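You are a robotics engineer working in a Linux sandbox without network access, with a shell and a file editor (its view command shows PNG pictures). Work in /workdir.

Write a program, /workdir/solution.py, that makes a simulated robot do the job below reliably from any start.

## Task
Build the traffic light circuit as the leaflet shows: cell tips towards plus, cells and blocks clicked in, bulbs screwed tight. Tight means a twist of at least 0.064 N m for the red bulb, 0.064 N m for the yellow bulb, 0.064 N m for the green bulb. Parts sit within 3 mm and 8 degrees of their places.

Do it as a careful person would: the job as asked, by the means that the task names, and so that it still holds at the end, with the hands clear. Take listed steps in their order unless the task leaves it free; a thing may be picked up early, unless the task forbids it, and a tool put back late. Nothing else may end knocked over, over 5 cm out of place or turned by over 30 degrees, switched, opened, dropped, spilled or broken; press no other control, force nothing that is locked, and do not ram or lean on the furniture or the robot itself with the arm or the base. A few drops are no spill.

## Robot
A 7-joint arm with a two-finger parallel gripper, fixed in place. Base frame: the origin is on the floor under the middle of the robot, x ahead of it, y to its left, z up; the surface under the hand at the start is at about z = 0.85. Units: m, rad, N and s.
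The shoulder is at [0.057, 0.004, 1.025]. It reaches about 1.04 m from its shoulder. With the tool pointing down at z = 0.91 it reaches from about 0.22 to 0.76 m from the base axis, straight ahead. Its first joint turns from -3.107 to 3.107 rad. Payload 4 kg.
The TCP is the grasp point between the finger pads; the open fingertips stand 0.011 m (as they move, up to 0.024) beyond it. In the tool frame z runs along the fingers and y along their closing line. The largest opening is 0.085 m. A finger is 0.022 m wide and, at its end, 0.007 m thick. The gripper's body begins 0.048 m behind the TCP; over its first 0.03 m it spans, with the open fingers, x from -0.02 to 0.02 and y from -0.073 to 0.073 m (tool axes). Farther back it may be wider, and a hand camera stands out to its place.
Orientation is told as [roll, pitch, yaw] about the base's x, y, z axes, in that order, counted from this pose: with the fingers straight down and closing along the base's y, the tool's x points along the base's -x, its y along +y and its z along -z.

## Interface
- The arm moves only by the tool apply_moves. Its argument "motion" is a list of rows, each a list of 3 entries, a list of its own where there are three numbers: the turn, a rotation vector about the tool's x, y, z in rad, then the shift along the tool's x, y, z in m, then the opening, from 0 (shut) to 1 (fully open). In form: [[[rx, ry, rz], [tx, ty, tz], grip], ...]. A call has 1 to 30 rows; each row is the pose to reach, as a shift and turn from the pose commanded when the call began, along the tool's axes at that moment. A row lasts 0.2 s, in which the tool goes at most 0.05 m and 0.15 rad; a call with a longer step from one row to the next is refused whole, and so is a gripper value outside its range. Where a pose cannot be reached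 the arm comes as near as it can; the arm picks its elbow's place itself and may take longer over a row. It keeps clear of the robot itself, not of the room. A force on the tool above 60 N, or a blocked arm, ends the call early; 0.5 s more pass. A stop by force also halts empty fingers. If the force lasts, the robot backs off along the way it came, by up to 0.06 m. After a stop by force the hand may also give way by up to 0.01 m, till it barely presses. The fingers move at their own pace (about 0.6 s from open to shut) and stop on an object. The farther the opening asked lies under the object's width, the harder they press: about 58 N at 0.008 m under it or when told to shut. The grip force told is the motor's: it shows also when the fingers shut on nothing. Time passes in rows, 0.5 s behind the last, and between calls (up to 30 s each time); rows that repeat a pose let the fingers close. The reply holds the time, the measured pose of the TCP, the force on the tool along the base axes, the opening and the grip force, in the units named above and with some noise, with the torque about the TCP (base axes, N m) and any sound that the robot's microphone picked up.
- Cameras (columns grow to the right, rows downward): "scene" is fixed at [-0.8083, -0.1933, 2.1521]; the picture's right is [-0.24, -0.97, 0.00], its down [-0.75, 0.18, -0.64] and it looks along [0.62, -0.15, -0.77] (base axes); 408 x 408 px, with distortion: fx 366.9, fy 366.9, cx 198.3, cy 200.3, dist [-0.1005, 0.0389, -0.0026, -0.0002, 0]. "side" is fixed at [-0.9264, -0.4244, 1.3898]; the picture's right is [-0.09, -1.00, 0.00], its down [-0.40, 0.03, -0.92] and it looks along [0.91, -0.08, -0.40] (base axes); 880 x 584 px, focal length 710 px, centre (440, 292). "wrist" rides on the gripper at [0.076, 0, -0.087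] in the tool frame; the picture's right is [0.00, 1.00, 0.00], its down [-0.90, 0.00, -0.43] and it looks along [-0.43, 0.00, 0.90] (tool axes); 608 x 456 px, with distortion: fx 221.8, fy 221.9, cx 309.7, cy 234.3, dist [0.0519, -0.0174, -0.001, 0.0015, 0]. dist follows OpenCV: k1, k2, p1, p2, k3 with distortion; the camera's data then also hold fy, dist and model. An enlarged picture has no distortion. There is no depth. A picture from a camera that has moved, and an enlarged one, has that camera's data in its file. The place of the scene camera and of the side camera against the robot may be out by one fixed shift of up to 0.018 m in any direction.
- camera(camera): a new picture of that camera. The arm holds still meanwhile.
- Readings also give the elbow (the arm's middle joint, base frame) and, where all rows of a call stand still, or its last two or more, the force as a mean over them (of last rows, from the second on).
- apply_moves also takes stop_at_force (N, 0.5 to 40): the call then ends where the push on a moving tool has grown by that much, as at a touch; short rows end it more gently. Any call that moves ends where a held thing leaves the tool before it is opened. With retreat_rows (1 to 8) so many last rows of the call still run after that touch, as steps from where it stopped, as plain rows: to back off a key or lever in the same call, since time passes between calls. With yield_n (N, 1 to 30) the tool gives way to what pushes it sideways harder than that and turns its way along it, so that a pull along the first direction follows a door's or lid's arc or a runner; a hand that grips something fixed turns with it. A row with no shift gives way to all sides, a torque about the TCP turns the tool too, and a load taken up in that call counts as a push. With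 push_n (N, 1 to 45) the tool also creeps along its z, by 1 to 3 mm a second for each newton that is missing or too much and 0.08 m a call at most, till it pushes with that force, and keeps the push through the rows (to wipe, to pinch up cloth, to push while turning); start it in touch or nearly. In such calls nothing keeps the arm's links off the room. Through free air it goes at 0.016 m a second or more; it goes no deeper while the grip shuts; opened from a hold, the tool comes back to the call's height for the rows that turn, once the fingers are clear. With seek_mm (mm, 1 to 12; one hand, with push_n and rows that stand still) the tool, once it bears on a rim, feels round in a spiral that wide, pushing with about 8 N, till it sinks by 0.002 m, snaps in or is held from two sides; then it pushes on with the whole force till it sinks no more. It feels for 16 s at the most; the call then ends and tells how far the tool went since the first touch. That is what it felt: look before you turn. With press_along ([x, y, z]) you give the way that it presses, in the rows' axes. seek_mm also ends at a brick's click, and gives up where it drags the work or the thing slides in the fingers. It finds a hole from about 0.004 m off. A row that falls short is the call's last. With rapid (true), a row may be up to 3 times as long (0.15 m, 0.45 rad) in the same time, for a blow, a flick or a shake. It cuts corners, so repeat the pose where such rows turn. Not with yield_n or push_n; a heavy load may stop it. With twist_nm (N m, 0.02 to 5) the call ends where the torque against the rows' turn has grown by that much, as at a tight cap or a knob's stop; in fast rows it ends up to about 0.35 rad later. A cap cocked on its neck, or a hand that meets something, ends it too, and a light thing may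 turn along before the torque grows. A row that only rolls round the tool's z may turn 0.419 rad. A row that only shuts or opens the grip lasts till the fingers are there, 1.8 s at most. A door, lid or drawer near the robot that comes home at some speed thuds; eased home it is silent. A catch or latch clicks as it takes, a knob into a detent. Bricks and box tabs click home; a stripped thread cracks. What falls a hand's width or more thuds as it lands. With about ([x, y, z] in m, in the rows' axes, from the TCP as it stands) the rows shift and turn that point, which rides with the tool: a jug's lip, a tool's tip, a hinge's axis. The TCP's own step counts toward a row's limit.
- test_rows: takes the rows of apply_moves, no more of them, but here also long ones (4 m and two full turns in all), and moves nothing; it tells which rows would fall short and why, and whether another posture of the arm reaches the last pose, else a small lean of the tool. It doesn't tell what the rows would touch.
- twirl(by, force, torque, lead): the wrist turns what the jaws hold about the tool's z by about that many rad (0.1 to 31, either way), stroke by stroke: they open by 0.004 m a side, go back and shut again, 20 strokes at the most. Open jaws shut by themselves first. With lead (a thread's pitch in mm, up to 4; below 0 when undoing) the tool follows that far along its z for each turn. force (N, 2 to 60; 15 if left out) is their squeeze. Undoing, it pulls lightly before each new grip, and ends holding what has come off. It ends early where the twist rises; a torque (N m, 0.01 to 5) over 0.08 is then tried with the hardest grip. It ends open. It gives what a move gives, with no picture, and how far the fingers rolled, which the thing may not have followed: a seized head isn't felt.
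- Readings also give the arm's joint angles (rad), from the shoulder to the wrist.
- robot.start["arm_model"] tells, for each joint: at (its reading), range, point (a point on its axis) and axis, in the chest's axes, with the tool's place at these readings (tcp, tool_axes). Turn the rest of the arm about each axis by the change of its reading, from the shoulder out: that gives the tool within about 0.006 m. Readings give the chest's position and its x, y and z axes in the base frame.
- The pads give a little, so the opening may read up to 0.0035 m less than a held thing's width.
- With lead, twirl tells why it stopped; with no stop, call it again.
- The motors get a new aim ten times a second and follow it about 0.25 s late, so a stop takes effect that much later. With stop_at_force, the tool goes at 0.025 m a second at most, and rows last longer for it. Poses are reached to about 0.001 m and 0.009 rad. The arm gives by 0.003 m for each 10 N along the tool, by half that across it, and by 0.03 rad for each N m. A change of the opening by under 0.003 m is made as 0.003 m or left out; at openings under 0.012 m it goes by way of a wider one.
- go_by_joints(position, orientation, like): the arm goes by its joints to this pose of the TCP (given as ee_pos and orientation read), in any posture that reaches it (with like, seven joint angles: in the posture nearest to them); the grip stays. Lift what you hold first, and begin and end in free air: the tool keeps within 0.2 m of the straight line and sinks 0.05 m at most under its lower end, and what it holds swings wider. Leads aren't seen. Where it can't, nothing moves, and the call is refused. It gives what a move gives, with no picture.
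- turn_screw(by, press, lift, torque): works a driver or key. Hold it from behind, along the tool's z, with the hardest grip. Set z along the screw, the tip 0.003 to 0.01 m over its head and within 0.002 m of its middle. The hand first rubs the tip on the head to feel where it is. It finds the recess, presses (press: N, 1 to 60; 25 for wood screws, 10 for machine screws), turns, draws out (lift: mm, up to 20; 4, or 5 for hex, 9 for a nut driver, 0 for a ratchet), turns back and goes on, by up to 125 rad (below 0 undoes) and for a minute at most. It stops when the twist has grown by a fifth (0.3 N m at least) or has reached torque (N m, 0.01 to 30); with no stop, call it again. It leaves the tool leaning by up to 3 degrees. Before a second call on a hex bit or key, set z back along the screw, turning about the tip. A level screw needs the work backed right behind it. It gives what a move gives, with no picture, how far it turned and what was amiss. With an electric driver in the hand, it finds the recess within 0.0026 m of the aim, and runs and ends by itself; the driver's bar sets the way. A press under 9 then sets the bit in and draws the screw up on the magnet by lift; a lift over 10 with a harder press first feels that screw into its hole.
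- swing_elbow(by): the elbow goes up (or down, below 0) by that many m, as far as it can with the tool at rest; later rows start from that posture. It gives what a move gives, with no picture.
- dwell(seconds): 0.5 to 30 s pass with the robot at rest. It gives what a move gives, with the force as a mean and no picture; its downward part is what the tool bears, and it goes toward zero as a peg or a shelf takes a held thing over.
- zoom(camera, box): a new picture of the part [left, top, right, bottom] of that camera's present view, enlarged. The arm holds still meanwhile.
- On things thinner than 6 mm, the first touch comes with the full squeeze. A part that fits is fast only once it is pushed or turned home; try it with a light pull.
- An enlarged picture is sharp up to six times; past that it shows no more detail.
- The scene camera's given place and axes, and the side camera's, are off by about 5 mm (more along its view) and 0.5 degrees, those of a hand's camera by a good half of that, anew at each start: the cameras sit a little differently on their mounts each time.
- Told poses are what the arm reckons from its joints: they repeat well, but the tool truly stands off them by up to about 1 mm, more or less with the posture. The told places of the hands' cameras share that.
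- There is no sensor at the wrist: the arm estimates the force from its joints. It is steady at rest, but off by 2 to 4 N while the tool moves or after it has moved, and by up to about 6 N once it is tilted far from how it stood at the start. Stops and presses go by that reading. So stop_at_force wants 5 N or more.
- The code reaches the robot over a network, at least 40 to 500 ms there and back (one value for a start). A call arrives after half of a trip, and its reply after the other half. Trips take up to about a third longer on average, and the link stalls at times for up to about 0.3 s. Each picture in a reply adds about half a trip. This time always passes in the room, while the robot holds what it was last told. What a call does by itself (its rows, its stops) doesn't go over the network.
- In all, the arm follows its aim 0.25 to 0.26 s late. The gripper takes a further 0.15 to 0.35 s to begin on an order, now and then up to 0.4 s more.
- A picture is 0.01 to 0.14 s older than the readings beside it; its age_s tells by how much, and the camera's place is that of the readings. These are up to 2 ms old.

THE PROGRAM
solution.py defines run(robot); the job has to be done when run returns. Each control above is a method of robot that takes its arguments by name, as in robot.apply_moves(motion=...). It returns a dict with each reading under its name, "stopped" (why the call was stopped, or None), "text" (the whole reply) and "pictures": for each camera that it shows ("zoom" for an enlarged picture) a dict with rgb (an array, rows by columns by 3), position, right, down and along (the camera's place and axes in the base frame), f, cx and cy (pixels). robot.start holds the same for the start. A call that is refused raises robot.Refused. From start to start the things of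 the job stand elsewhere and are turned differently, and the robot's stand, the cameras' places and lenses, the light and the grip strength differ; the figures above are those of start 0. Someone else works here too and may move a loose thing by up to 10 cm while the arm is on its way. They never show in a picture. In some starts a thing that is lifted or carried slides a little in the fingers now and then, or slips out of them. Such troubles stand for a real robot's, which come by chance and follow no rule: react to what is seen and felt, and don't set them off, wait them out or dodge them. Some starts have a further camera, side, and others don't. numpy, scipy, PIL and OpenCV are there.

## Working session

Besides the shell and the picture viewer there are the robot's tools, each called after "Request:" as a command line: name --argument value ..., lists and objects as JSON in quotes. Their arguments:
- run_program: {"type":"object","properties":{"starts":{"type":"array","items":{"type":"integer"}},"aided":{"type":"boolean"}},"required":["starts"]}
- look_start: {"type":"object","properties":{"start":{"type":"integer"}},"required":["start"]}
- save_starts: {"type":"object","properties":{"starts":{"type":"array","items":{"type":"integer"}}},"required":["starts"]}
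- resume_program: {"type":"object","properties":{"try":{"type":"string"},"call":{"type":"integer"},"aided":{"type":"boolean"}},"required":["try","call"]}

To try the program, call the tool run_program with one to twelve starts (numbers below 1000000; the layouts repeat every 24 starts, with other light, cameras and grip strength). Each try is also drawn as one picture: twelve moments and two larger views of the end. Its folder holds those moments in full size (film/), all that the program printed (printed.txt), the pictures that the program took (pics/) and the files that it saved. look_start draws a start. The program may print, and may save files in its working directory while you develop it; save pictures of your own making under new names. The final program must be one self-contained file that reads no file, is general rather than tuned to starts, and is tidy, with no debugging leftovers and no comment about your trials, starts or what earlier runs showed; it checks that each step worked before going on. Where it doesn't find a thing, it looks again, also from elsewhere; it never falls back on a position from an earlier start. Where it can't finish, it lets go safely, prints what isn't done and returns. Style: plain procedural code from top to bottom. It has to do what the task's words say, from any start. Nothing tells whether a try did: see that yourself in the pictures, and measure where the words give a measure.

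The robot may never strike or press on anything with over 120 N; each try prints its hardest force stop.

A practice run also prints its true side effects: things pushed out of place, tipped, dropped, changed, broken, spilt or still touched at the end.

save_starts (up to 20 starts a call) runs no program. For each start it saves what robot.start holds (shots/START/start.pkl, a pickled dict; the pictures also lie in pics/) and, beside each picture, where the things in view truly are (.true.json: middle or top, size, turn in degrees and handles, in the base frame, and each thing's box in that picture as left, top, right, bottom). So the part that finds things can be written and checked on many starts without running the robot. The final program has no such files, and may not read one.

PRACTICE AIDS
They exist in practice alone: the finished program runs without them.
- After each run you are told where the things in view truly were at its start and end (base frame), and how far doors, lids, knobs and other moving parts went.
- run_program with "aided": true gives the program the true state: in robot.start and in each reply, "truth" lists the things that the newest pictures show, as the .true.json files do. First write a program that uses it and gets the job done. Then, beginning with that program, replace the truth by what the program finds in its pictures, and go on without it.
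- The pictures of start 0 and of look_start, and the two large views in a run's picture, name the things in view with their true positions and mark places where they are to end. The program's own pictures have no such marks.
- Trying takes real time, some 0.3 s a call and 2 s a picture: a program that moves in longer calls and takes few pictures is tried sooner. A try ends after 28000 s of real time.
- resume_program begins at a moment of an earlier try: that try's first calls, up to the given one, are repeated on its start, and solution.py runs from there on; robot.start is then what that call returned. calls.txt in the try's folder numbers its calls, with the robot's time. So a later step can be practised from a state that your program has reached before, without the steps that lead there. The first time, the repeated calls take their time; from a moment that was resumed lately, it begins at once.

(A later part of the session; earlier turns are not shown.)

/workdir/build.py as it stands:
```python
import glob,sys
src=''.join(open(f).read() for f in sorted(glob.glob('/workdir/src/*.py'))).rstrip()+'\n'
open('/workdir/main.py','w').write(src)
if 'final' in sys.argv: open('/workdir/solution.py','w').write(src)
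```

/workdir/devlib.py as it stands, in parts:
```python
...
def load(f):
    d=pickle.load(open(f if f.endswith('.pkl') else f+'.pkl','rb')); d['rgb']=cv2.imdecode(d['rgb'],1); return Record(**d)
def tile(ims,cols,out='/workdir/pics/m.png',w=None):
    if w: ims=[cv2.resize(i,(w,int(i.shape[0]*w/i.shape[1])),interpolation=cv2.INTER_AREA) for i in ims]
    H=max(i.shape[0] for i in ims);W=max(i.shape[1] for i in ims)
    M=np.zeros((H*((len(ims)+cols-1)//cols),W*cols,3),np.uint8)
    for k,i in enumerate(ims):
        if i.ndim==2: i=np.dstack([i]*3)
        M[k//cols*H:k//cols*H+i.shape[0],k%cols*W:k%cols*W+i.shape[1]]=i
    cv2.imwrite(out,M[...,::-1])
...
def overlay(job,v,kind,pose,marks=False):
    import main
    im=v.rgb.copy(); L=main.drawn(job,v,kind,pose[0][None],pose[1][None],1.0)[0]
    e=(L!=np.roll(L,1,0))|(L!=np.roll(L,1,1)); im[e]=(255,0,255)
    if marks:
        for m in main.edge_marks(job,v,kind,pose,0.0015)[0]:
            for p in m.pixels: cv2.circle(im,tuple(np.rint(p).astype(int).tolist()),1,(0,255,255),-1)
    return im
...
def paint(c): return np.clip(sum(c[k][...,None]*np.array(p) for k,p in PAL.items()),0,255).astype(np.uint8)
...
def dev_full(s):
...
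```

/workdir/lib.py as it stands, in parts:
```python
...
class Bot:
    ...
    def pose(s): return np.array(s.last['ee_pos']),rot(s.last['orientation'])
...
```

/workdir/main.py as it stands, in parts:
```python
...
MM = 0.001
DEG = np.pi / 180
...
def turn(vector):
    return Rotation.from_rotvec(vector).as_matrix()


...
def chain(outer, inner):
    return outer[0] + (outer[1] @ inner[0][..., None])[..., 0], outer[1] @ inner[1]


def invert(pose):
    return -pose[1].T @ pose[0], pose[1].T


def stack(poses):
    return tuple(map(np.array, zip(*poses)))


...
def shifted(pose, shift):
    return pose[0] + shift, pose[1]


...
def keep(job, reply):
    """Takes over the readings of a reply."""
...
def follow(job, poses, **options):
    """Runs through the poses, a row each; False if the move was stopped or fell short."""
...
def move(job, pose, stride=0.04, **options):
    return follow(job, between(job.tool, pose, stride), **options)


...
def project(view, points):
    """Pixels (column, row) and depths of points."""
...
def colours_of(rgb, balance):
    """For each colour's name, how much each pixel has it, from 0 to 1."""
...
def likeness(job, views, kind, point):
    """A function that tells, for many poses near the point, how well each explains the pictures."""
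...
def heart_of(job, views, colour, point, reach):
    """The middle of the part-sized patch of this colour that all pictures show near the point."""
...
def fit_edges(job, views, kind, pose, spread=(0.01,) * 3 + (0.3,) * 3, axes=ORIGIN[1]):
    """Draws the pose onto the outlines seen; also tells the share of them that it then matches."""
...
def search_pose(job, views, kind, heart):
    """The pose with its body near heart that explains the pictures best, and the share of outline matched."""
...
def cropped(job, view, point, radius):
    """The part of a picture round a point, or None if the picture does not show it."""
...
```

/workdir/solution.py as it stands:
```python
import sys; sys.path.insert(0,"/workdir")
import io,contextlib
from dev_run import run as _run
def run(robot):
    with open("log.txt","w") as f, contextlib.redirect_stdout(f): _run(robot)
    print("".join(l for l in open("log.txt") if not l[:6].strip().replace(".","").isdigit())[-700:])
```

View /workdir/pics/m.png

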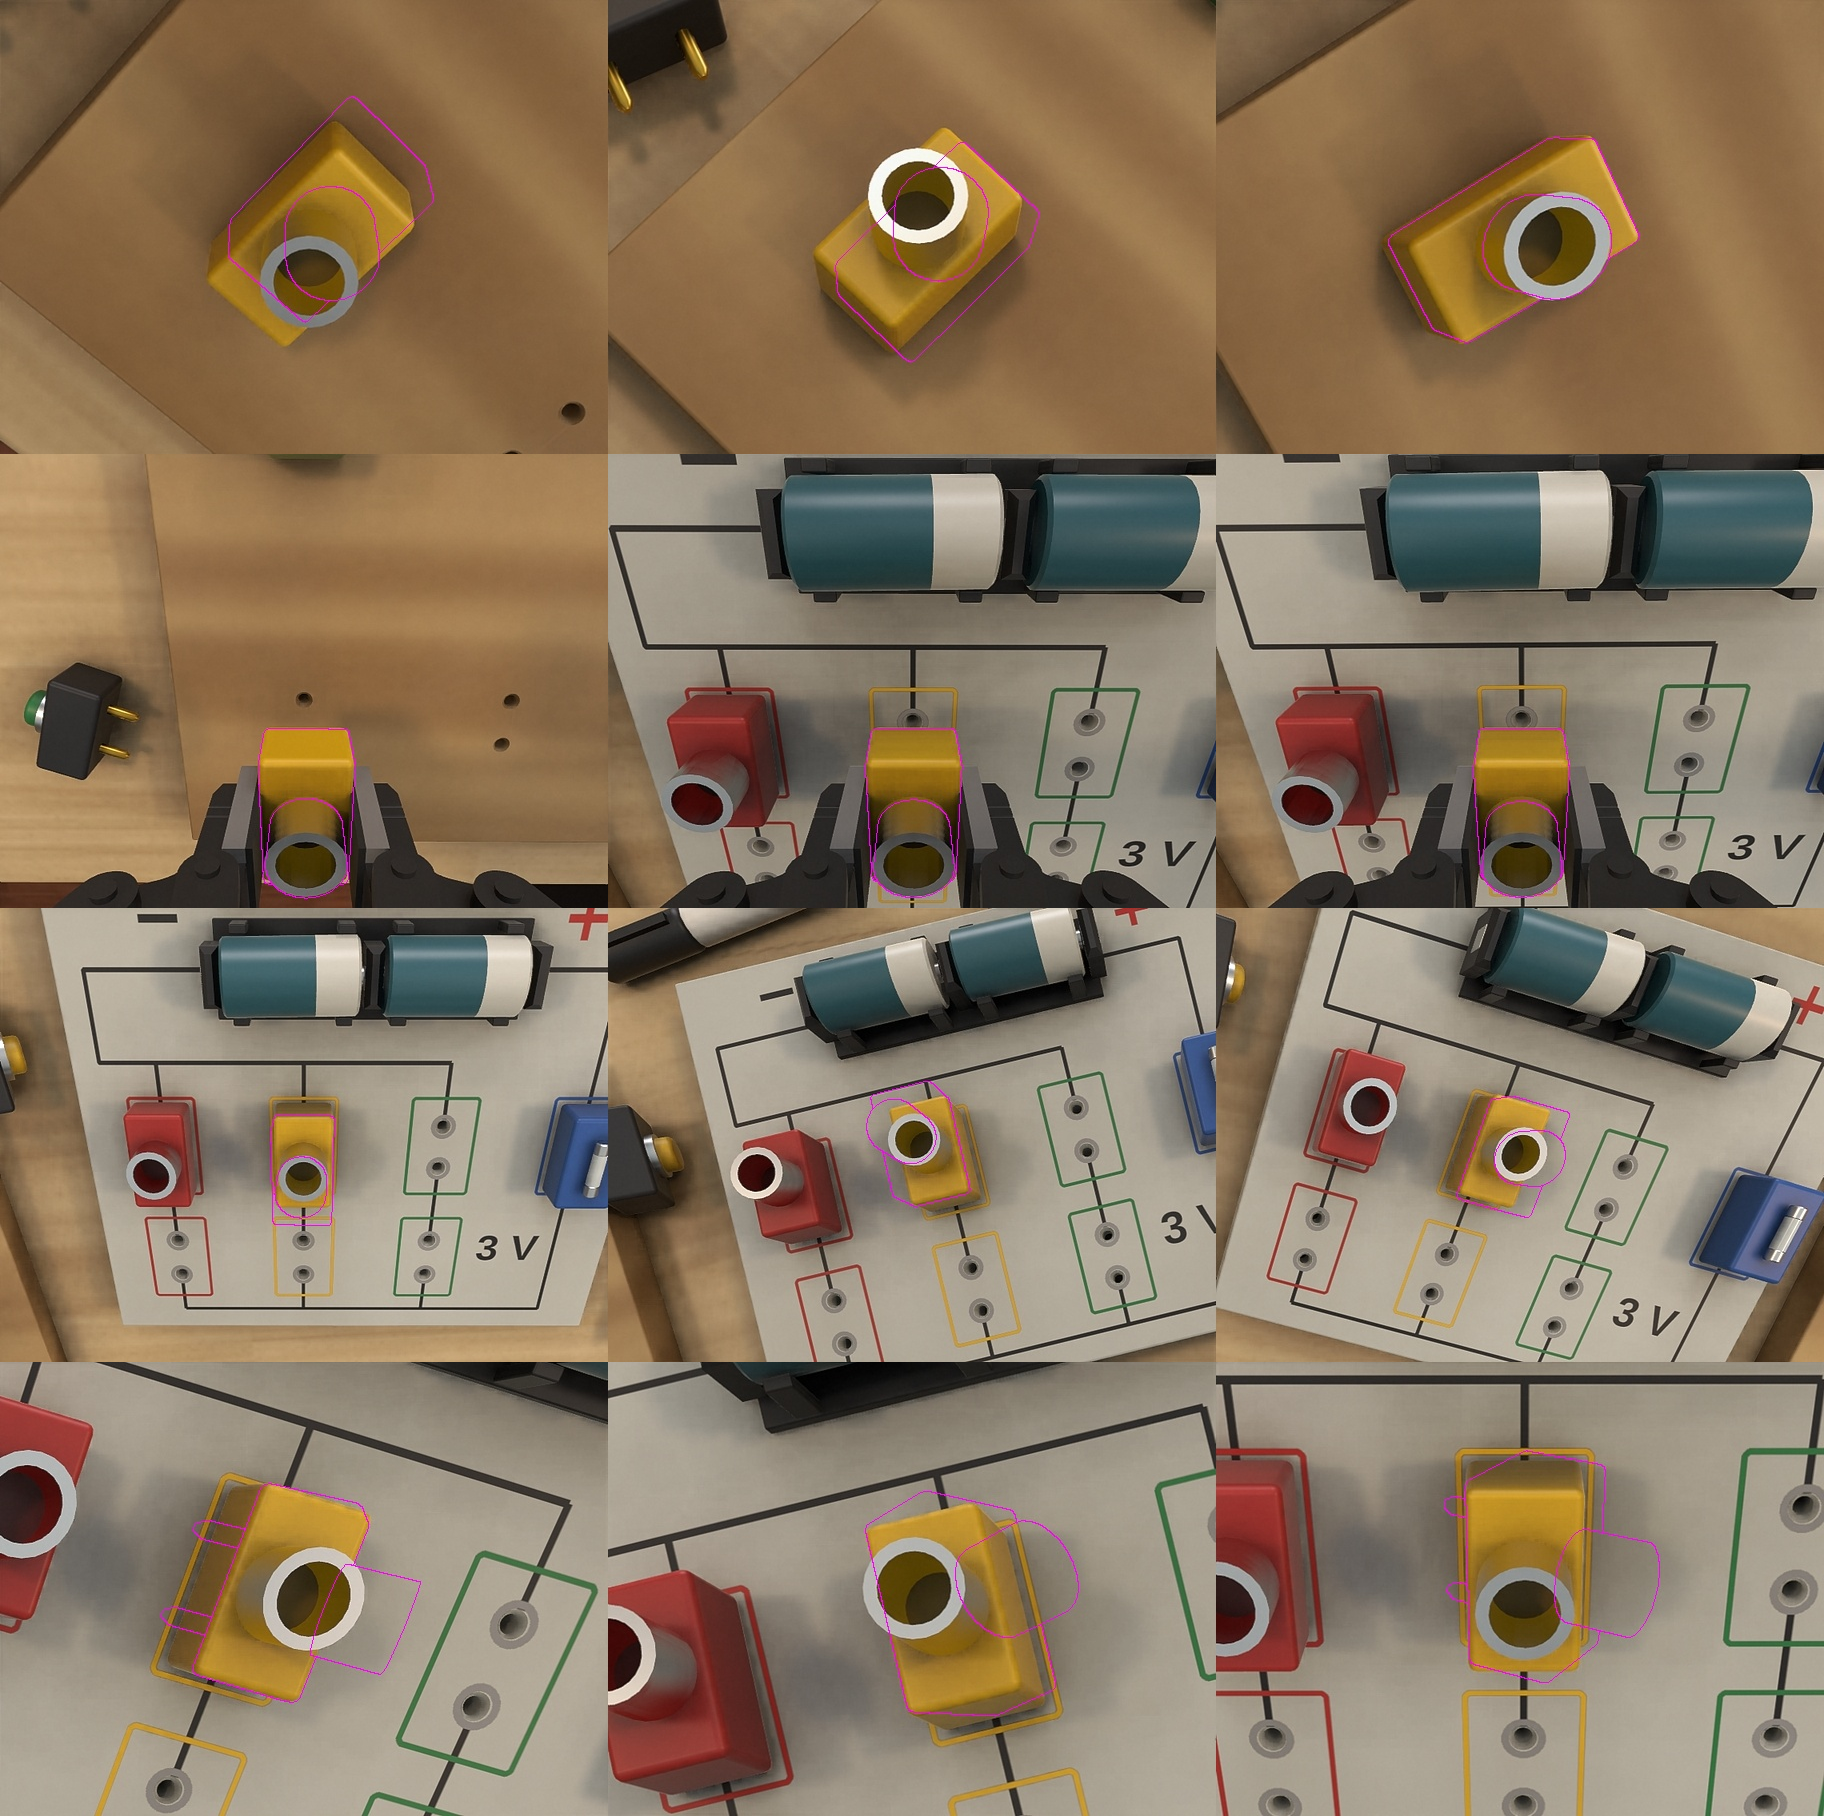

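```bash
cd /workdir; cat src/35_colours.py; cat devlib.py; sed -n 1,200p src/40_boards.py
```

```text
# ---------------------------------------------------------------- colours

def ramp(values, zero, one):
    return np.clip((values - zero) / (one - zero), 0, 1)


def colours_of(rgb, balance):
    """For each colour's name, how much each pixel has it, from 0 to 1."""
    smooth = cv2.GaussianBlur(rgb.astype(np.float32), (0, 0), 0.8) * balance
    hue, strength, light = cv2.split(cv2.cvtColor(smooth, cv2.COLOR_RGB2HSV))
    strength = strength * light / (light + 4)

    def tint(low, high, soft):
        return ramp(np.abs((hue - (low + high) / 2 + 180) % 360 - 180), (high - low) / 2 + soft, (high - low) / 2)

    level = light / np.clip(np.percentile(light[::8, ::8], 75), 120, 190)
    grey = ramp(strength, 0.26, 0.16)
    gold = tint(36, 54, 4) * ramp(strength + (hue - 40) / 50, 0.56, 0.68)
    return {"red": tint(-12, 8, 8) * ramp(strength, 0.4, 0.54) * ramp(light, 40, 65),
            "yellow": gold * ramp(light, 40, 70),
            "green": tint(100, 158, 15) * ramp(strength, 0.15, 0.3),
            "teal": tint(180, 206, 8) * ramp(strength, 0.15, 0.28),
            "blue": tint(215, 235, 8) * ramp(strength, 0.3, 0.45),
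            "black": ramp(level, 0.64, 0.52) * ramp(strength + 0.5 * np.minimum(level, 0.42), 0.42, 0.33),
            "white": grey * ramp(level, 0.5, 0.7),
            "metal": grey,
            "dim": ramp(level + 0.5 * strength, 0.72, 0.55),
            "table": tint(29.5, 41, 3) * ramp(strength - 0.1 * level, 0.1, 0.16) * ramp(strength, 0.54, 0.46),
            "wood": tint(27, 39, 5) * ramp(strength, 0.14, 0.22) * ramp(light, 25, 45) * (1 - gold)}


def white_balance(views, board):
    points = plane_points(board.pose, (0.11, 0.09), 3 * MM)
    white = np.nanmedian([from_above(view, points) for view in views], axis=(0, 1, 2))
    return (white.mean() / white).astype(np.float32)


import pickle,cv2,os,glob,numpy as np
from types import SimpleNamespace as Record
def save(tag,v,**kw):
    d={k:x for k,x in vars(v).items() if k in('rgb','told','pose','focal','centre','dist','tool','gap')}; d['rgb']=cv2.imencode('.png',d['rgb'])[1]; d.update(kw); pickle.dump(d,open(tag+'.pkl','wb'))
def load(f):
    d=pickle.load(open(f if f.endswith('.pkl') else f+'.pkl','rb')); d['rgb']=cv2.imdecode(d['rgb'],1); return Record(**d)
def tile(ims,cols,out='/workdir/pics/m.png',w=None):
    if w: ims=[cv2.resize(i,(w,int(i.shape[0]*w/i.shape[1])),interpolation=cv2.INTER_AREA) for i in ims]
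    H=max(i.shape[0] for i in ims);W=max(i.shape[1] for i in ims)
    M=np.zeros((H*((len(ims)+cols-1)//cols),W*cols,3),np.uint8)
    for k,i in enumerate(ims):
        if i.ndim==2: i=np.dstack([i]*3)
        M[k//cols*H:k//cols*H+i.shape[0],k%cols*W:k%cols*W+i.shape[1]]=i
    cv2.imwrite(out,M[...,::-1])
STARTS=(0,3,5,7,8,11,13,16,20)
def kind_for(name):
    import main
    name={'fuse block':'blue fuse block'}.get(name,name).replace('bulb holder','holder')
    return [k for k in main.KINDS if k.name==name][0]
def overlay(job,v,kind,pose,marks=False):
    import main
    im=v.rgb.copy(); L=main.drawn(job,v,kind,pose[0][None],pose[1][None],1.0)[0]
    e=(L!=np.roll(L,1,0))|(L!=np.roll(L,1,1)); im[e]=(255,0,255)
    if marks:
        for m in main.edge_marks(job,v,kind,pose,0.0015)[0]:
            for p in m.pixels: cv2.circle(im,tuple(np.rint(p).astype(int).tolist()),1,(0,255,255),-1)
    return im
PAL=dict(red=(255,0,0),yellow=(255,230,0),green=(0,220,0),teal=(0,200,220),blue=(30,30,255),black=(130,0,160),white=(255,255,255),wood=(110,80,50))
def paint(c): return np.clip(sum(c[k][...,None]*np.array(p) for k,p in PAL.items()),0,255).astype(np.uint8)
def true_centre(kind,pose):
    import main
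    P=np.vstack([p.points for p in kind.pieces]); return main.place(pose,(P.min(0)+P.max(0))/2)
def dev_full(s):
    "offline job from the collector data"
    import main as m
    st=pickle.load(open(f'/workdir/shots/{s}/start.pkl','rb'))
    job=Record(arm=m.read_arm(st),held=None)
    bp,job.mount_error=pickle.load(open(f'/workdir/data/{s}/calib.pk','rb'))
    job.board=Record(pose=m.level_pose(*bp[0][:2],m.BOARD_TOP,m.yaw_of(bp)),half=m.BOARD_HALF,boxes=[((*-m.BOARD_HALF,-.02),(*m.BOARD_HALF,0)),*np.array(m.CRADLE)*m.MM],markers=[m.print_marks])
    def get(tag):
        v=load(f'/workdir/data/{s}/{tag}'); v.pose=m.chain(v.told,job.mount_error); return v
    job.get=get
    job.balance=m.white_balance([get(f'cal{k}') for k in range(4)],job.board)
    job.trays=[Record(pose=p,plan=pl,half=m.TRAY_HALF,markers=[m.rim_marks,m.hole_marks],boxes=[((*-m.TRAY_HALF,-.018),(*m.TRAY_HALF,0))]+[(n-.003,n+(.003,.003,.006)) for n in pl.nubs]) for p,pl in zip(pickle.load(open(f'/workdir/data/{s}/trays.pk','rb')),(m.BULB_TRAY,m.PLUG_TRAY))]
    P=pickle.load(open(f'/workdir/data/{s}/poses.pk','rb'))
    job.found=[Record(kind=kind_for(load(f'/workdir/data/{s}/p{i:02d}_0').truth['name']),pose=P[s,i]) for i in range(12)]
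    job.clutter=np.load(f'/workdir/data/{s}/H.npy')
    return job
def show_heights(job,H,top=0.2,half=(0.75,0.42),step=0.0016):
    import main
    y=main.yaw_of(job.trays[0].pose); k=H.shape[0]/920
    P=main.plane_points(main.level_pose(*(job.board.pose[0]+0.1*job.trays[0].pose[1][:,1])[:2],0,y),half,step)
    h=cv2.remap(H,(k*main.map_cells(P)).astype(np.float32),None,cv2.INTER_NEAREST)[::-1]-main.TABLE
    im=cv2.applyColorMap((np.clip(h/top,0,1)*255).astype(np.uint8),cv2.COLORMAP_TURBO)[...,::-1].copy(); im[np.abs(h)<1e-4]=200; im[h<-0.01]=90
    return im
# ---------------------------------------------------------------- fitting

def nudged(pose, change, axes=ORIGIN[1]):
    """The pose shifted by change[:3] and turned about its own origin by change[3:], along these axes."""
    return pose[0] + axes @ change[:3], turn(axes @ change[3:]) @ pose[1]


def misses(pose, marks):
    """How far the model's points lie from where they were seen, across their edges."""
    found = []
    for mark in marks:
        pixels, depths = project(mark.view, place(pose, mark.points))
        found.append(((pixels - mark.pixels) * mark.normals).sum(-1) * depths / mark.view.focal[0])
    return np.concatenate(found)


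def solve(residuals, spread, slack):
    """The change that makes the residuals small; spread tells how far each entry may be off."""
    spread, change = np.asarray(spread, float), np.zeros(len(spread))
    for _ in range(4):
        now = residuals(change * spread)
        slopes = np.stack([residuals((change + 1e-3 * step) * spread) - now for step in np.eye(len(spread))], 1) * 1e3
        weighed = slopes.T / (slack ** 2 + now ** 2) / 4
        change -= np.linalg.solve(weighed @ slopes + np.eye(len(spread)), weighed @ now + change)
    return change * spread


def peaks(response):
    """Place (in samples from the middle) and height of the highest value in each row."""
    best = np.clip(response.argmax(1), 1, response.shape[1] - 2)
    left, top, right = (response[np.arange(len(best)), best + k] for k in (-1, 0, 1))
    fine = np.clip((right - left) / np.maximum(2 * (2 * top - left - right), 1e-9), -1, 1)
    return best + fine - (response.shape[1] - 1) / 2, top


def dots_along(segments, step=3 * MM):
    """Points on segments (x, y, x, y in mm), and the direction across each."""
    points, across = [], []
    for a, b in np.reshape(segments, (-1, 2, 2)) * MM:
        way = unit(b - a)
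        for run in np.arange(step, length(b - a) - step + 1e-6, step):
            points.append([*(a + run * way), 0.0])
            across.append([way[1], -way[0], 0.0])
    return np.array(points), np.array(across)


def outline(x, y, half_x, half_y):
    corners = [(x + a * half_x, y + b * half_y) for a, b in ((-1, -1), (1, -1), (1, 1), (-1, 1))]
    return [corners[k - 1] + corners[k] for k in range(4)]


def flat_marks(view, pose, points, across, found, looked):
    """Marks for points of a flat model that were seen shifted across by found, of so many looked for."""
    spots = place(pose, points + across * found[:, None])
    pixels, _ = project(view, spots)
    along = unit(project(view, spots + np.cross(Z, across) @ pose[1].T * MM)[0] - pixels)
    return Record(view=view, points=points, pixels=pixels, normals=along[:, ::-1] * [1, -1], looked=looked)


def fit_flat(base, views, reaches):
    """Slides and turns the board or a tray onto its marks; also tells how many match, and of how many."""
    pose = base.pose
    for reach in reaches:
        marks = [marker(view, base, pose, reach) for view in views for marker in base.markers]
        spread = reach, reach, 0, 0, 0, 10 * reach
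        pose = nudged(pose, solve(lambda change: misses(nudged(pose, change), marks), spread, reach / 4))
    return pose, (np.abs(misses(pose, marks)) < 0.6 * MM).sum(), sum(mark.looked for mark in marks)


# ---------------------------------------------------------------- circuit board

TABLE, TRAY_TOP, BOARD_TOP = 0.850, 0.868, 0.871
BOARD_HALF, TRAY_HALF = np.array([120, 100]) * MM, np.array([130, 115]) * MM
COLUMNS = {"red": -85, "yellow": -25, "green": 35, "blue": 95}
HOLDER_ROW, BUTTON_ROW, CELL_ROW = -2, -58, 68
BLOCK_PLACES = [(x, HOLDER_ROW) for x in COLUMNS.values()] + [(x, BUTTON_ROW) for x in (-85, -25, 35)]
WIRES = [(-108, 68, -66, 68), (66, 68, 95, 68), (-108, 34, -108, 68), (-108, 34, 35, 34), (-85, -88, 95, -88),
         (95, 20, 95, 68), (95, -88, 95, -24)]
WIRES += [(x, a, x, b) for x in (-85, -25, 35) for a, b in ((20, 34), (-36, -24), (-88, -80))]
PRINT = WIRES + [side for x, y in BLOCK_PLACES for side in outline(x, y - 0.1, 13.95, 21.8)]
CRADLE = [((-58, 51, 0), (58, 85, 3))] + [((x - 3, 57, 0), (x + 3, 79, 22)) for x in (-57.5, 0, 57.5)]
CRADLE += [((x - 3, y - 2, 0), (x + 3, y + 2, 20)) for x in (-47, -10, 10, 47) for y in (52.5, 83.5)]


def board_template(step):
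    """The board's look from above, on a square grid, and the mask of the board in it."""
    fine = np.zeros((321, 321), np.float32)
    cv2.rectangle(fine, (160 - 116, 160 - 96), (160 + 116, 160 + 96), 1.0, -1)
    cv2.rectangle(fine, (160 - 60, 160 + 51), (160 + 60, 160 + 85), 0.0, -1)
    for line in np.array(WIRES) + 160:
        cv2.line(fine, tuple(line[:2]), tuple(line[2:]), 0.0, 2)
    for (x, y), side in product(BLOCK_PLACES, (-9, 9)):
        cv2.circle(fine, (160 + x, 160 + y + side), 4, 0.3, -1)
    size = 2 * round(0.16 / step) + 1
    return cv2.resize(fine, (size, size), interpolation=cv2.INTER_AREA)


def best_match(pairs, yaws):
    """Score, offset in cells from the middle, and yaw at which the templates fit their pictures best."""
    best = -np.inf, None, None
    for yaw in yaws:
        scores = 0
        for picture, template in pairs:
            spin = cv2.getRotationMatrix2D(((len(template) - 1) / 2,) * 2, -yaw / DEG, 1)
            turned = cv2.warpAffine(template, spin, template.shape)
            scores = scores + cv2.filter2D(picture, -1, turned, borderType=cv2.BORDER_CONSTANT)
        _, score, _, cell = cv2.minMaxLoc(scores)
        if score > best[0]:
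            best = score, np.array(cell) - (np.array(scores.shape[::-1]) - 1) / 2, yaw
    return best


def spot_board(job, views, yaws):
    """The circuit board at its rough pose in far pictures, with a score for the match."""
    step, origin = 4 * MM, job.arm.foot + Z * BOARD_TOP
    points = plane_points((origin, np.eye(3)), (0.9, 0.9), step)
    rgb = middle_of([from_above(view, points) for view in views])
    pale = np.clip(rgb[..., 2] / np.maximum(rgb[..., 0], 60), 0, 0.9) * np.clip(rgb[..., 2] / 120, 0, 1)
    template = board_template(step)
    template -= cv2.GaussianBlur(template, (0, 0), 3)
    template /= np.maximum(template, 0).sum()
    score, cell, yaw = best_match([(np.nan_to_num(pale, nan=0.3), template)], yaws)
    boxes = [((*-BOARD_HALF, -0.02), (*BOARD_HALF, 0)), *np.array(CRADLE) * MM]
    return Record(pose=level_pose(*(origin[:2] + cell * step), BOARD_TOP, yaw), half=BOARD_HALF, boxes=boxes,
                  markers=[print_marks], name="circuit board", score=score)


def middle_of(layers):
    """The median over layers that leaves NaN out."""
    ranked = np.sort(layers, axis=0)
    count = np.isfinite(ranked).sum(0, keepdims=True)
    return np.take_along_axis(ranked, np.maximum(count - 1, 0) // 2, 0)[0]


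def print_marks(view, board, pose, reach):
    """Where the board's printed lines are seen, within reach of where the pose has them."""
    points, across = dots_along(PRINT)
    step, side = 0.25 * MM, 10
    offsets = np.arange(-round(reach / step) - side, round(reach / step) + side + 1) * step
    rgb = from_above(view, place(pose, points[:, None] + across[:, None] * offsets[:, None]))
    light = ndimage.gaussian_filter1d(rgb[..., 2], 2, axis=1)
    left, middle, right = light[:, :-2 * side], light[:, side:-side], light[:, 2 * side:]
    even = np.abs(left - right) < 0.25 * np.maximum(left, right)
    found, depth = peaks(np.where(even, 1 - 2 * middle / (left + right + 20), 0))
    shown = np.isfinite(light).all(1)
    good = shown & (depth > 0.25)
    return flat_marks(view, pose, points[good], across[good], found[good] * step, shown.sum())


def calibrate(job, views):
    """Finds the board's pose together with the error of the wrist camera's told place; tells the share matched."""
    board = job.board
    for reach in (8 * MM, 5 * MM, 3 * MM, 2 * MM):
        marks = [print_marks(view, board, board.pose, reach) for view in views]
        before = job.mount_error

        def residuals(change):
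            job.mount_error = nudged(before, change[6:])
            for view in views:
                view.pose = chain(view.told, job.mount_error)
            return misses(nudged(board.pose, change[:6]), marks)

        change = solve(residuals, [0.01, 0.01, 0, 0, 0, 0.05] + [0.004] * 3 + [0.01] * 3, reach / 6)
        left = residuals(change)
        board.pose = nudged(board.pose, change[:6])
    return (np.abs(left) < 0.6 * MM).sum() / max(sum(mark.looked for mark in marks), 200)
```

```bash
cd /workdir; rm -f pics/m.png; cat > t_col.py <<'E'
import sys,numpy as np,cv2,main as m,devlib
ims=[]
for f in sys.argv[1:]:
    v=devlib.load(f); c=m.colours_of(v.rgb,v.balance)
    sm=cv2.GaussianBlur(v.rgb.astype(np.float32),(0,0),.8)*v.balance
    h,s,l=cv2.split(cv2.cvtColor(sm,cv2.COLOR_RGB2HSV))
    g=lambda x,a,b:cv2.applyColorMap((np.clip((x-a)/(b-a),0,1)*255).astype(np.uint8),cv2.COLORMAP_TURBO)[...,::-1]
    ims+=[v.rgb,devlib.paint(c),g(h,25,55),g(s,0.3,1)]
devlib.tile(ims,4,w=400)
E
r=runs/018_start0; python3 t_col.py $r/d037_look_0 $r/d037_look_1 $r/d049_look_0 $r/d049_look_1
```

```text
(no output)
```

View /workdir/pics/m.png

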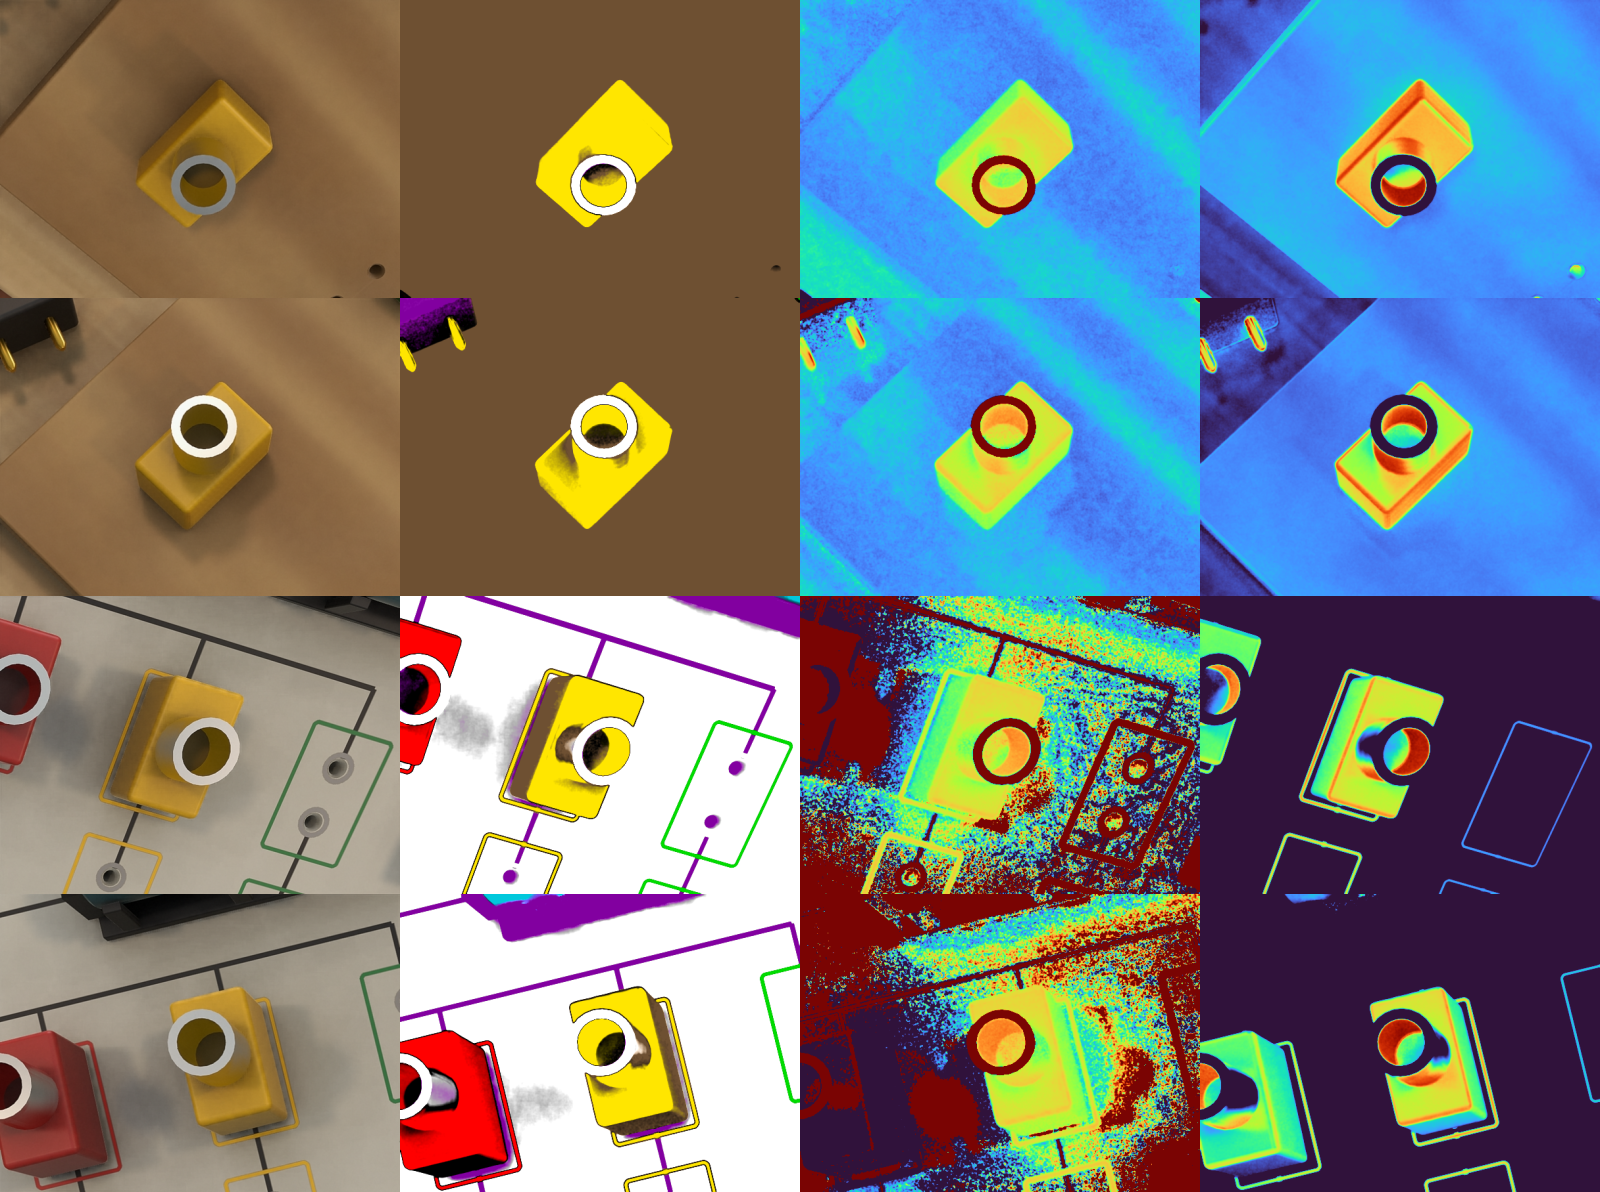

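```bash
cd /workdir; cat >> devlib.py <<'E'
def run_job(files):
    "offline job and views from the pictures that dev_run saved"
    import main as m
    vs=[load(f) for f in files]; v=vs[0]
    job=Record(balance=v.balance,held=None)
    job.board=Record(pose=v.bases[0],half=m.BOARD_HALF,markers=[m.print_marks],name='board')
    job.trays=[Record(pose=p,plan=pl,half=m.TRAY_HALF,markers=[m.rim_marks,m.hole_marks],name='tray',boxes=[((*-m.TRAY_HALF,-.018),(*m.TRAY_HALF,0))]) for p,pl in zip(v.bases[1:],(m.BULB_TRAY,m.PLUG_TRAY))]
    return job,vs
def views_of(prefix): return run_job(sorted(glob.glob(prefix+'_*_?.pkl')))
E
cat > t1.py <<'E'
import numpy as np,main as m,devlib
np.set_printoptions(precision=1,suppress=True)
for d in ('d037','d039','d049'):
    job,vs=devlib.views_of('runs/018_start0/'+d)
    k=m.HOLDERS[1]; p=vs[0].fit
    print(d,p[0]*1000,[v.pose[0]*1000 for v in vs])
    pt=p[0].copy(); pt[2]=.878
    cr=[m.cropped(job,v,pt,.05) for v in vs]
    print([c is not None for c in cr])
    cr=[c for c in cr if c]
    h=m.heart_of(job,cr,'yellow',pt,.024); print('heart',h*1000)
    q,sh,val=m.search_pose(job,cr,k,h); print(q[0]*1000,sh,val)
    for dz in (0,4,8,12,16):
        q,sh=m.fit_edges(job,vs,k,m.shifted(p,m.Z*dz*m.MM)); print(dz,q[0]*1000,round(sh,2),m.likeness(job,cr,k,h)(*m.stack([q])))
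E
python3 t1.py
```

```text
d037 [528.7  -7.6 868.2] [array([ 637.5,   -3.8, 1149.5]), array([ 417.8,   -1.2, 1150.4]), array([ 516.2,  106.7, 1149.5])]
[True, True, True]
heart [526.   -2.1 859.7]
[527.3  -3.4 878.4] 0.7712418300653595 743.1331823012407
0 [528.6  -7.8 868. ] 0.51 [324.]
4 [528.6  -7.7 868. ] 0.49 [323.7]
8 [529.9  -5.9 877.8] 0.39 [399.4]
12 [530.1  -6.2 877.6] 0.42 [373.]
16 [528.   -6.3 886. ] 0.35 [242.9]
d039 [527.2  -3.4 877.9] [array([ 433.9,  -75.5, 1150.5]), array([ 628.5,    0.8, 1149.2]), array([ 505.1,  110.8, 1150.4])]
[True, True, True]
heart [527.3  -2.3 863.4]
[527.1  -3.4 877.7] 0.6903225806451613 721.400289030998
0 [527.2  -3.4 877.8] 0.61 [607.3]
4 [527.2  -3.4 877.9] 0.61 [606.2]
8 [527.2  -3.4 878. ] 0.61 [604.3]
12 [529.4  -2.8 889.1] 0.38 [350.9]
16 [527.4  -3.4 896. ] 0.36 [43.8]
d049 [ 322.5 -308.   883.4] [array([ 397.4, -223.4, 1150.6]), array([ 209.3, -289.7, 1150.1]), array([ 397.1, -387.6, 1149. ])]
[True, True, True]
heart [ 325.8 -308.2  885.4]
[ 322.5 -308.   883.3] 0.5384615384615384 287.13261883075415
0 [ 322.5 -308.   883.4] 0.54 [276.4]
4 [ 324.  -308.3  885.5] 0.46 [271.1]
8 [ 324.2 -308.2  886. ] 0.46 [263.2]
12 [ 321.7 -307.3  896.3] 0.24 [176.2]
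16 [ 322.  -306.2  899. ] 0.25 [125.6]
```

```bash
cd /workdir
rm -f pics/m.png; cat > t1.py <<'E'
import numpy as np,main as m,devlib,cv2
ims=[]
for s in (0,7):
  job=devlib.dev_full(s)
  for i,f in enumerate(job.found):
    if f.kind.family in('button block','fuse block'):
        v=job.get(f'p{i:02d}_0'); p=m.project(v,f.pose[0])[0].astype(int); r=150
        im=devlib.overlay(job,v,f.kind,f.pose); im=cv2.getRectSubPix(im,(2*r,2*r),tuple(map(float,p))); ims.append(im)
for d in ('d015','d017','d021','d023'):
    job,vs=devlib.views_of('runs/018_start0/'+d); ims.append(vs[0].rgb[156:456,154:454])
devlib.tile(ims,4)
E
python3 t1.py
```

```text
(no output)
```

View /workdir/pics/m.png

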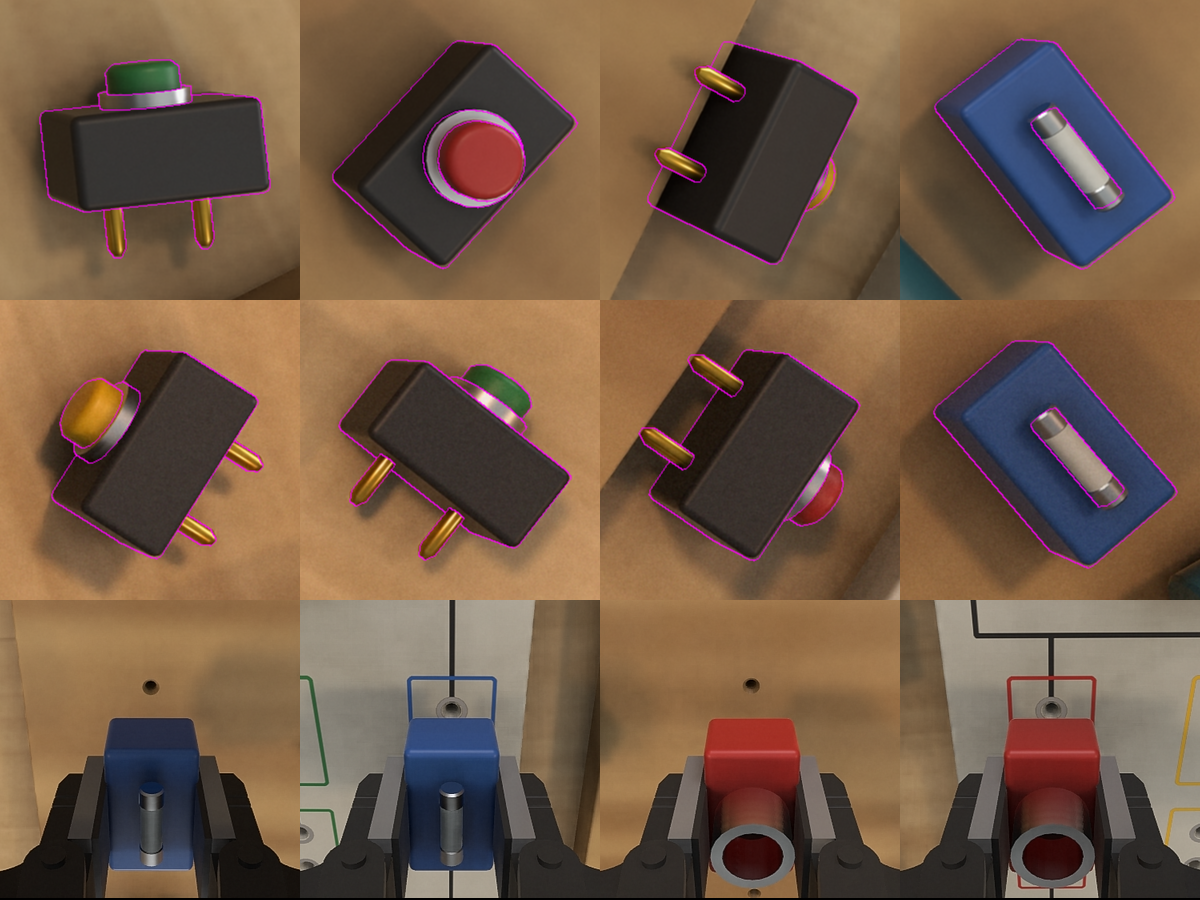

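```bash
cd /workdir; grep -n -E " 58[5-9]\.| 59[0-1]\." runs/018_start0/calls.txt | cut -c1-200 | head; head -3 runs/018_start0/calls.txt | cut -c1-200; cat mkdev.sh; sed -n 1,60p lib.py | head -5
```

```text
373:373 585.1 s apply_moves
374:374 586.0 s apply_moves
375:375 586.1 s zoom
376:376 587.3 s apply_moves
377:377 587.5 s zoom
378:378 590.1 s apply_moves
379:379 591.4 s apply_moves
1 1.4 s apply_moves
2 10.2 s go_by_joints
3 11.3 s apply_moves
#!/bin/sh
# freezes the present source into a dev solution.py
cd /workdir && python3 build.py && printf 'import sys; sys.path.insert(0,"/workdir")\nimport io,contextlib\nfrom dev_run import run as _run\ndef run(robot):\n    with open("log.txt","w") as f, contextlib.redirect_stdout(f): _run(robot)\n    print("".join(l for l in open("log.txt") if not l[:6].strip().replace(".","").isdigit())[-700:])\n' > solution.py
import numpy as np, time, pickle, cv2
from scipy.spatial.transform import Rotation as Rot
R0=np.diag([-1.,1,-1])
def rot(o): return Rot.from_euler('xyz',o).as_matrix()@R0
def ori(R): return Rot.from_matrix(R@R0.T).as_euler('xyz').tolist()
```

```bash
cd /workdir; cat > solution.py <<'E'
import sys; sys.path.insert(0,'/workdir')
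import numpy as np, main as m, devlib
from main import MM,DEG,X,Y,Z
np.set_printoptions(precision=1,suppress=True)
def run(robot):
    job=m.Record(robot=robot,sounds='',opening=0.0)
    m.keep(job,robot.dwell(seconds=0.5))
    T=job.tool; print(T[0]*1000,np.degrees(job.reply['orientation']))
    v=devlib.load('/workdir/runs/018_start0/d043_hand_0')
    seat=m.chain(v.bases[0],(np.array([-25,-2,10])*MM,np.eye(3)))
    h=devlib.load('/workdir/runs/018_start0/d041_hand_0').hold
    if m.chain(T,h)[1][:,0]@seat[1][:,0]<0: seat=seat[0],seat[1]@m.turn(Z*np.pi)
    def goal(dx,dy,pitch=0):
        P=seat[0]+seat[1]@np.array([dy,dx,0])*MM, seat[1]@m.turn(X*pitch*DEG)
        P=m.shifted(P,(P[1][:,2]-Z)*0.022)
        return m.chain(P,m.invert(h))
    def probe(dx,dy,pitch=0,seek=0):
        g=goal(dx,dy,pitch)
        m.move(job,m.shifted(job.tool,Z*(g[0][2]+.017-job.tool[0][2])),0.008)
        m.move(job,m.shifted(g,Z*.017),0.008)
        m.move(job,m.shifted(g,Z*.001),3*MM,stop_at_force=8)
        s='%.1f'%((job.tool[0][2]-g[0][2])*1000)
        if seek:
            t=job.reply['clock']; p=job.tool
            m.follow(job,[job.tool]*2,push_n=11,seek_mm=seek)
            s+=' -> %.1f %s %.1fs %s | %s'%((job.tool[0][2]-g[0][2])*1000,seat[1].T@(job.tool[0]-g[0])*1000,job.reply['clock']-t,job.reply['stopped'],job.sounds)
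        return s
    print('long',[probe(d,0) for d in (-3,-2,-1,0,1,2,3)])
    print('side',[probe(0,d) for d in (-3,-2,-1,1,2,3)])
    print('pitch',[probe(0,0,d) for d in (-8,-4,4,8)])
    for a in ((3,0,0),(-3,0,0),(2,3,4)): print(a,probe(*a,seek=4))
    print(job.reply['text'][:700])
E
```

```text
(no output)
```

Request:
resume_program --try "018_start0" --call 377 --aided true

```text
start 0: the program ran to its end; ended at 675 s after 64 calls; force stops 0; side effects: lights holder yellow is still touched; picture: runs/019_start0/film.png
truly, at the start (base frame, m): circuit board middle [0.306, -0.324, 0.871], turned -139.0 degrees; round cell middle [0.084, -0.362, 0.881], turned 77.0 degrees; round cell middle [0.019, -0.475, 0.881], turned 138.0 degrees; fuse block middle [-0.005, -0.517, 0.875], turned -138.0 degrees; red bulb holder middle [0.548, -0.138, 0.879], turned -135.0 degrees; yellow bulb holder middle [0.725, -0.072, 0.871], turned 161.0 degrees; green bulb holder middle [0.605, -0.081, 0.879], turned -135.0 degrees; red bulb middle [0.132, -0.548, 0.877], turned -138.0 degrees; yellow bulb middle [0.191, -0.494, 0.877], turned -138.0 degrees; green bulb middle [0.073, -0.602, 0.877], turned -138.0 degrees; red button block middle [0.414, -0.117, 0.876], turned -135.0 degrees; yellow button block middle [0.451, -0.243, 0.865], turned -135.0 degrees; green button block middle [0.588, 0.062, 0.862], turned -158.0 degrees; plug block board middle [0.509, -0.099, 0.859], turned -135.0 degrees; parcel tape roll middle [0.735, -0.184, 0.874], turned 45.0 degrees; board marker middle [0.463, -0.364, 0.859], turned 49.0 degrees
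truly, at the end (base frame, m): circuit board middle [0.306, -0.324, 0.871], turned -139.0 degrees; round cell middle [0.372, -0.356, 0.887], turned -139.0 degrees; round cell middle [0.328, -0.394, 0.887], turned -139.0 degrees; fuse block middle [0.233, -0.384, 0.878], turned 40.0 degrees; red bulb holder middle [0.37, -0.268, 0.883], turned -139.0 degrees; yellow bulb holder middle [0.324, -0.306, 0.888], turned 41.0 degrees; green bulb holder middle [0.605, -0.082, 0.879], turned -135.0 degrees; red bulb middle [0.132, -0.548, 0.878], turned -138.0 degrees; yellow bulb middle [0.191, -0.494, 0.878], turned -138.0 degrees; green bulb middle [0.073, -0.602, 0.878], turned -138.0 degrees; red button block middle [0.414, -0.117, 0.876], turned -135.0 degrees; yellow button block middle [0.451, -0.243, 0.865], turned -135.0 degrees; green button block middle [0.588, 0.062, 0.862], turned -158.0 degrees; board marker middle [0.463, -0.364, 0.859], turned 49.0 degrees; big barcoded slide box middle [0.396, -0.552, 0.877], turned -131.0 degrees; plug block board middle [0.509, -0.1, 0.859], turned -135.0 degrees
[ 324.4 -307.1  922. ] [  0.2  -2.2 131. ]
long ['11.8', '10.7', '10.2', '10.2', '9.6', '10.4', '11.9']
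side ['11.8', '9.9', '10.2', '9.8', '11.9', '11.8']
pitch ['8.7', '8.1', '8.1', '12.1']
(3, 0, 0) 11.8 -> 5.8 [-0.3 -2.5  5.8] 4.0s stopped in row 2: it sank and bears again, or is held from two sides; the commanded pose is now the measured one | 
(-3, 0, 0) 11.9 -> 5.9 [-0.4  2.5  5.9] 4.6s stopped in row 2: it sank and bears again, or is held from two sides; the commanded pose is now the measured one | 
(2, 3, 4) 12.6 -> 5.6 [-2.7 -0.7  5.6] 5.3s stopped in row 2: it sank and bears again, or is held from two sides; the commanded pose is now the measured one | 
clock: 675.2
ee_pos: [0.3245, -0.3065, 0.9035]
orientation: [0.012, -0.037, 2.283]
wrist_force: [-0.3, -1.2, 1.5]
mean force: [-0.83, -1.29, 8.13]
wrist_torque: [0.26, -0.29, 0.07]
finger_gap: 0.024
grip_force: 57.2
joint angles: [-0.869, 0.419, -0.021, 1.829, 0.024, 0.932, -0.024]
elbow: [0.1658, -0.1339, 1.4091]
joints allow a turn about the tool's z of: [4.189, -4.189]
the tool went since the first touch: [-0.0016, -0.0021, -0.007]
chest position: [0.0002, -0.0002, 1.0248]
chest axes: [[1.0, 0.0, 0.0], [0.0, 1.0, 0.0], [0.0, 0.0, 1.0]]
stopped in row 2: it sank and bears again, or is held from two sides; the commanded pose is now the measured one
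```

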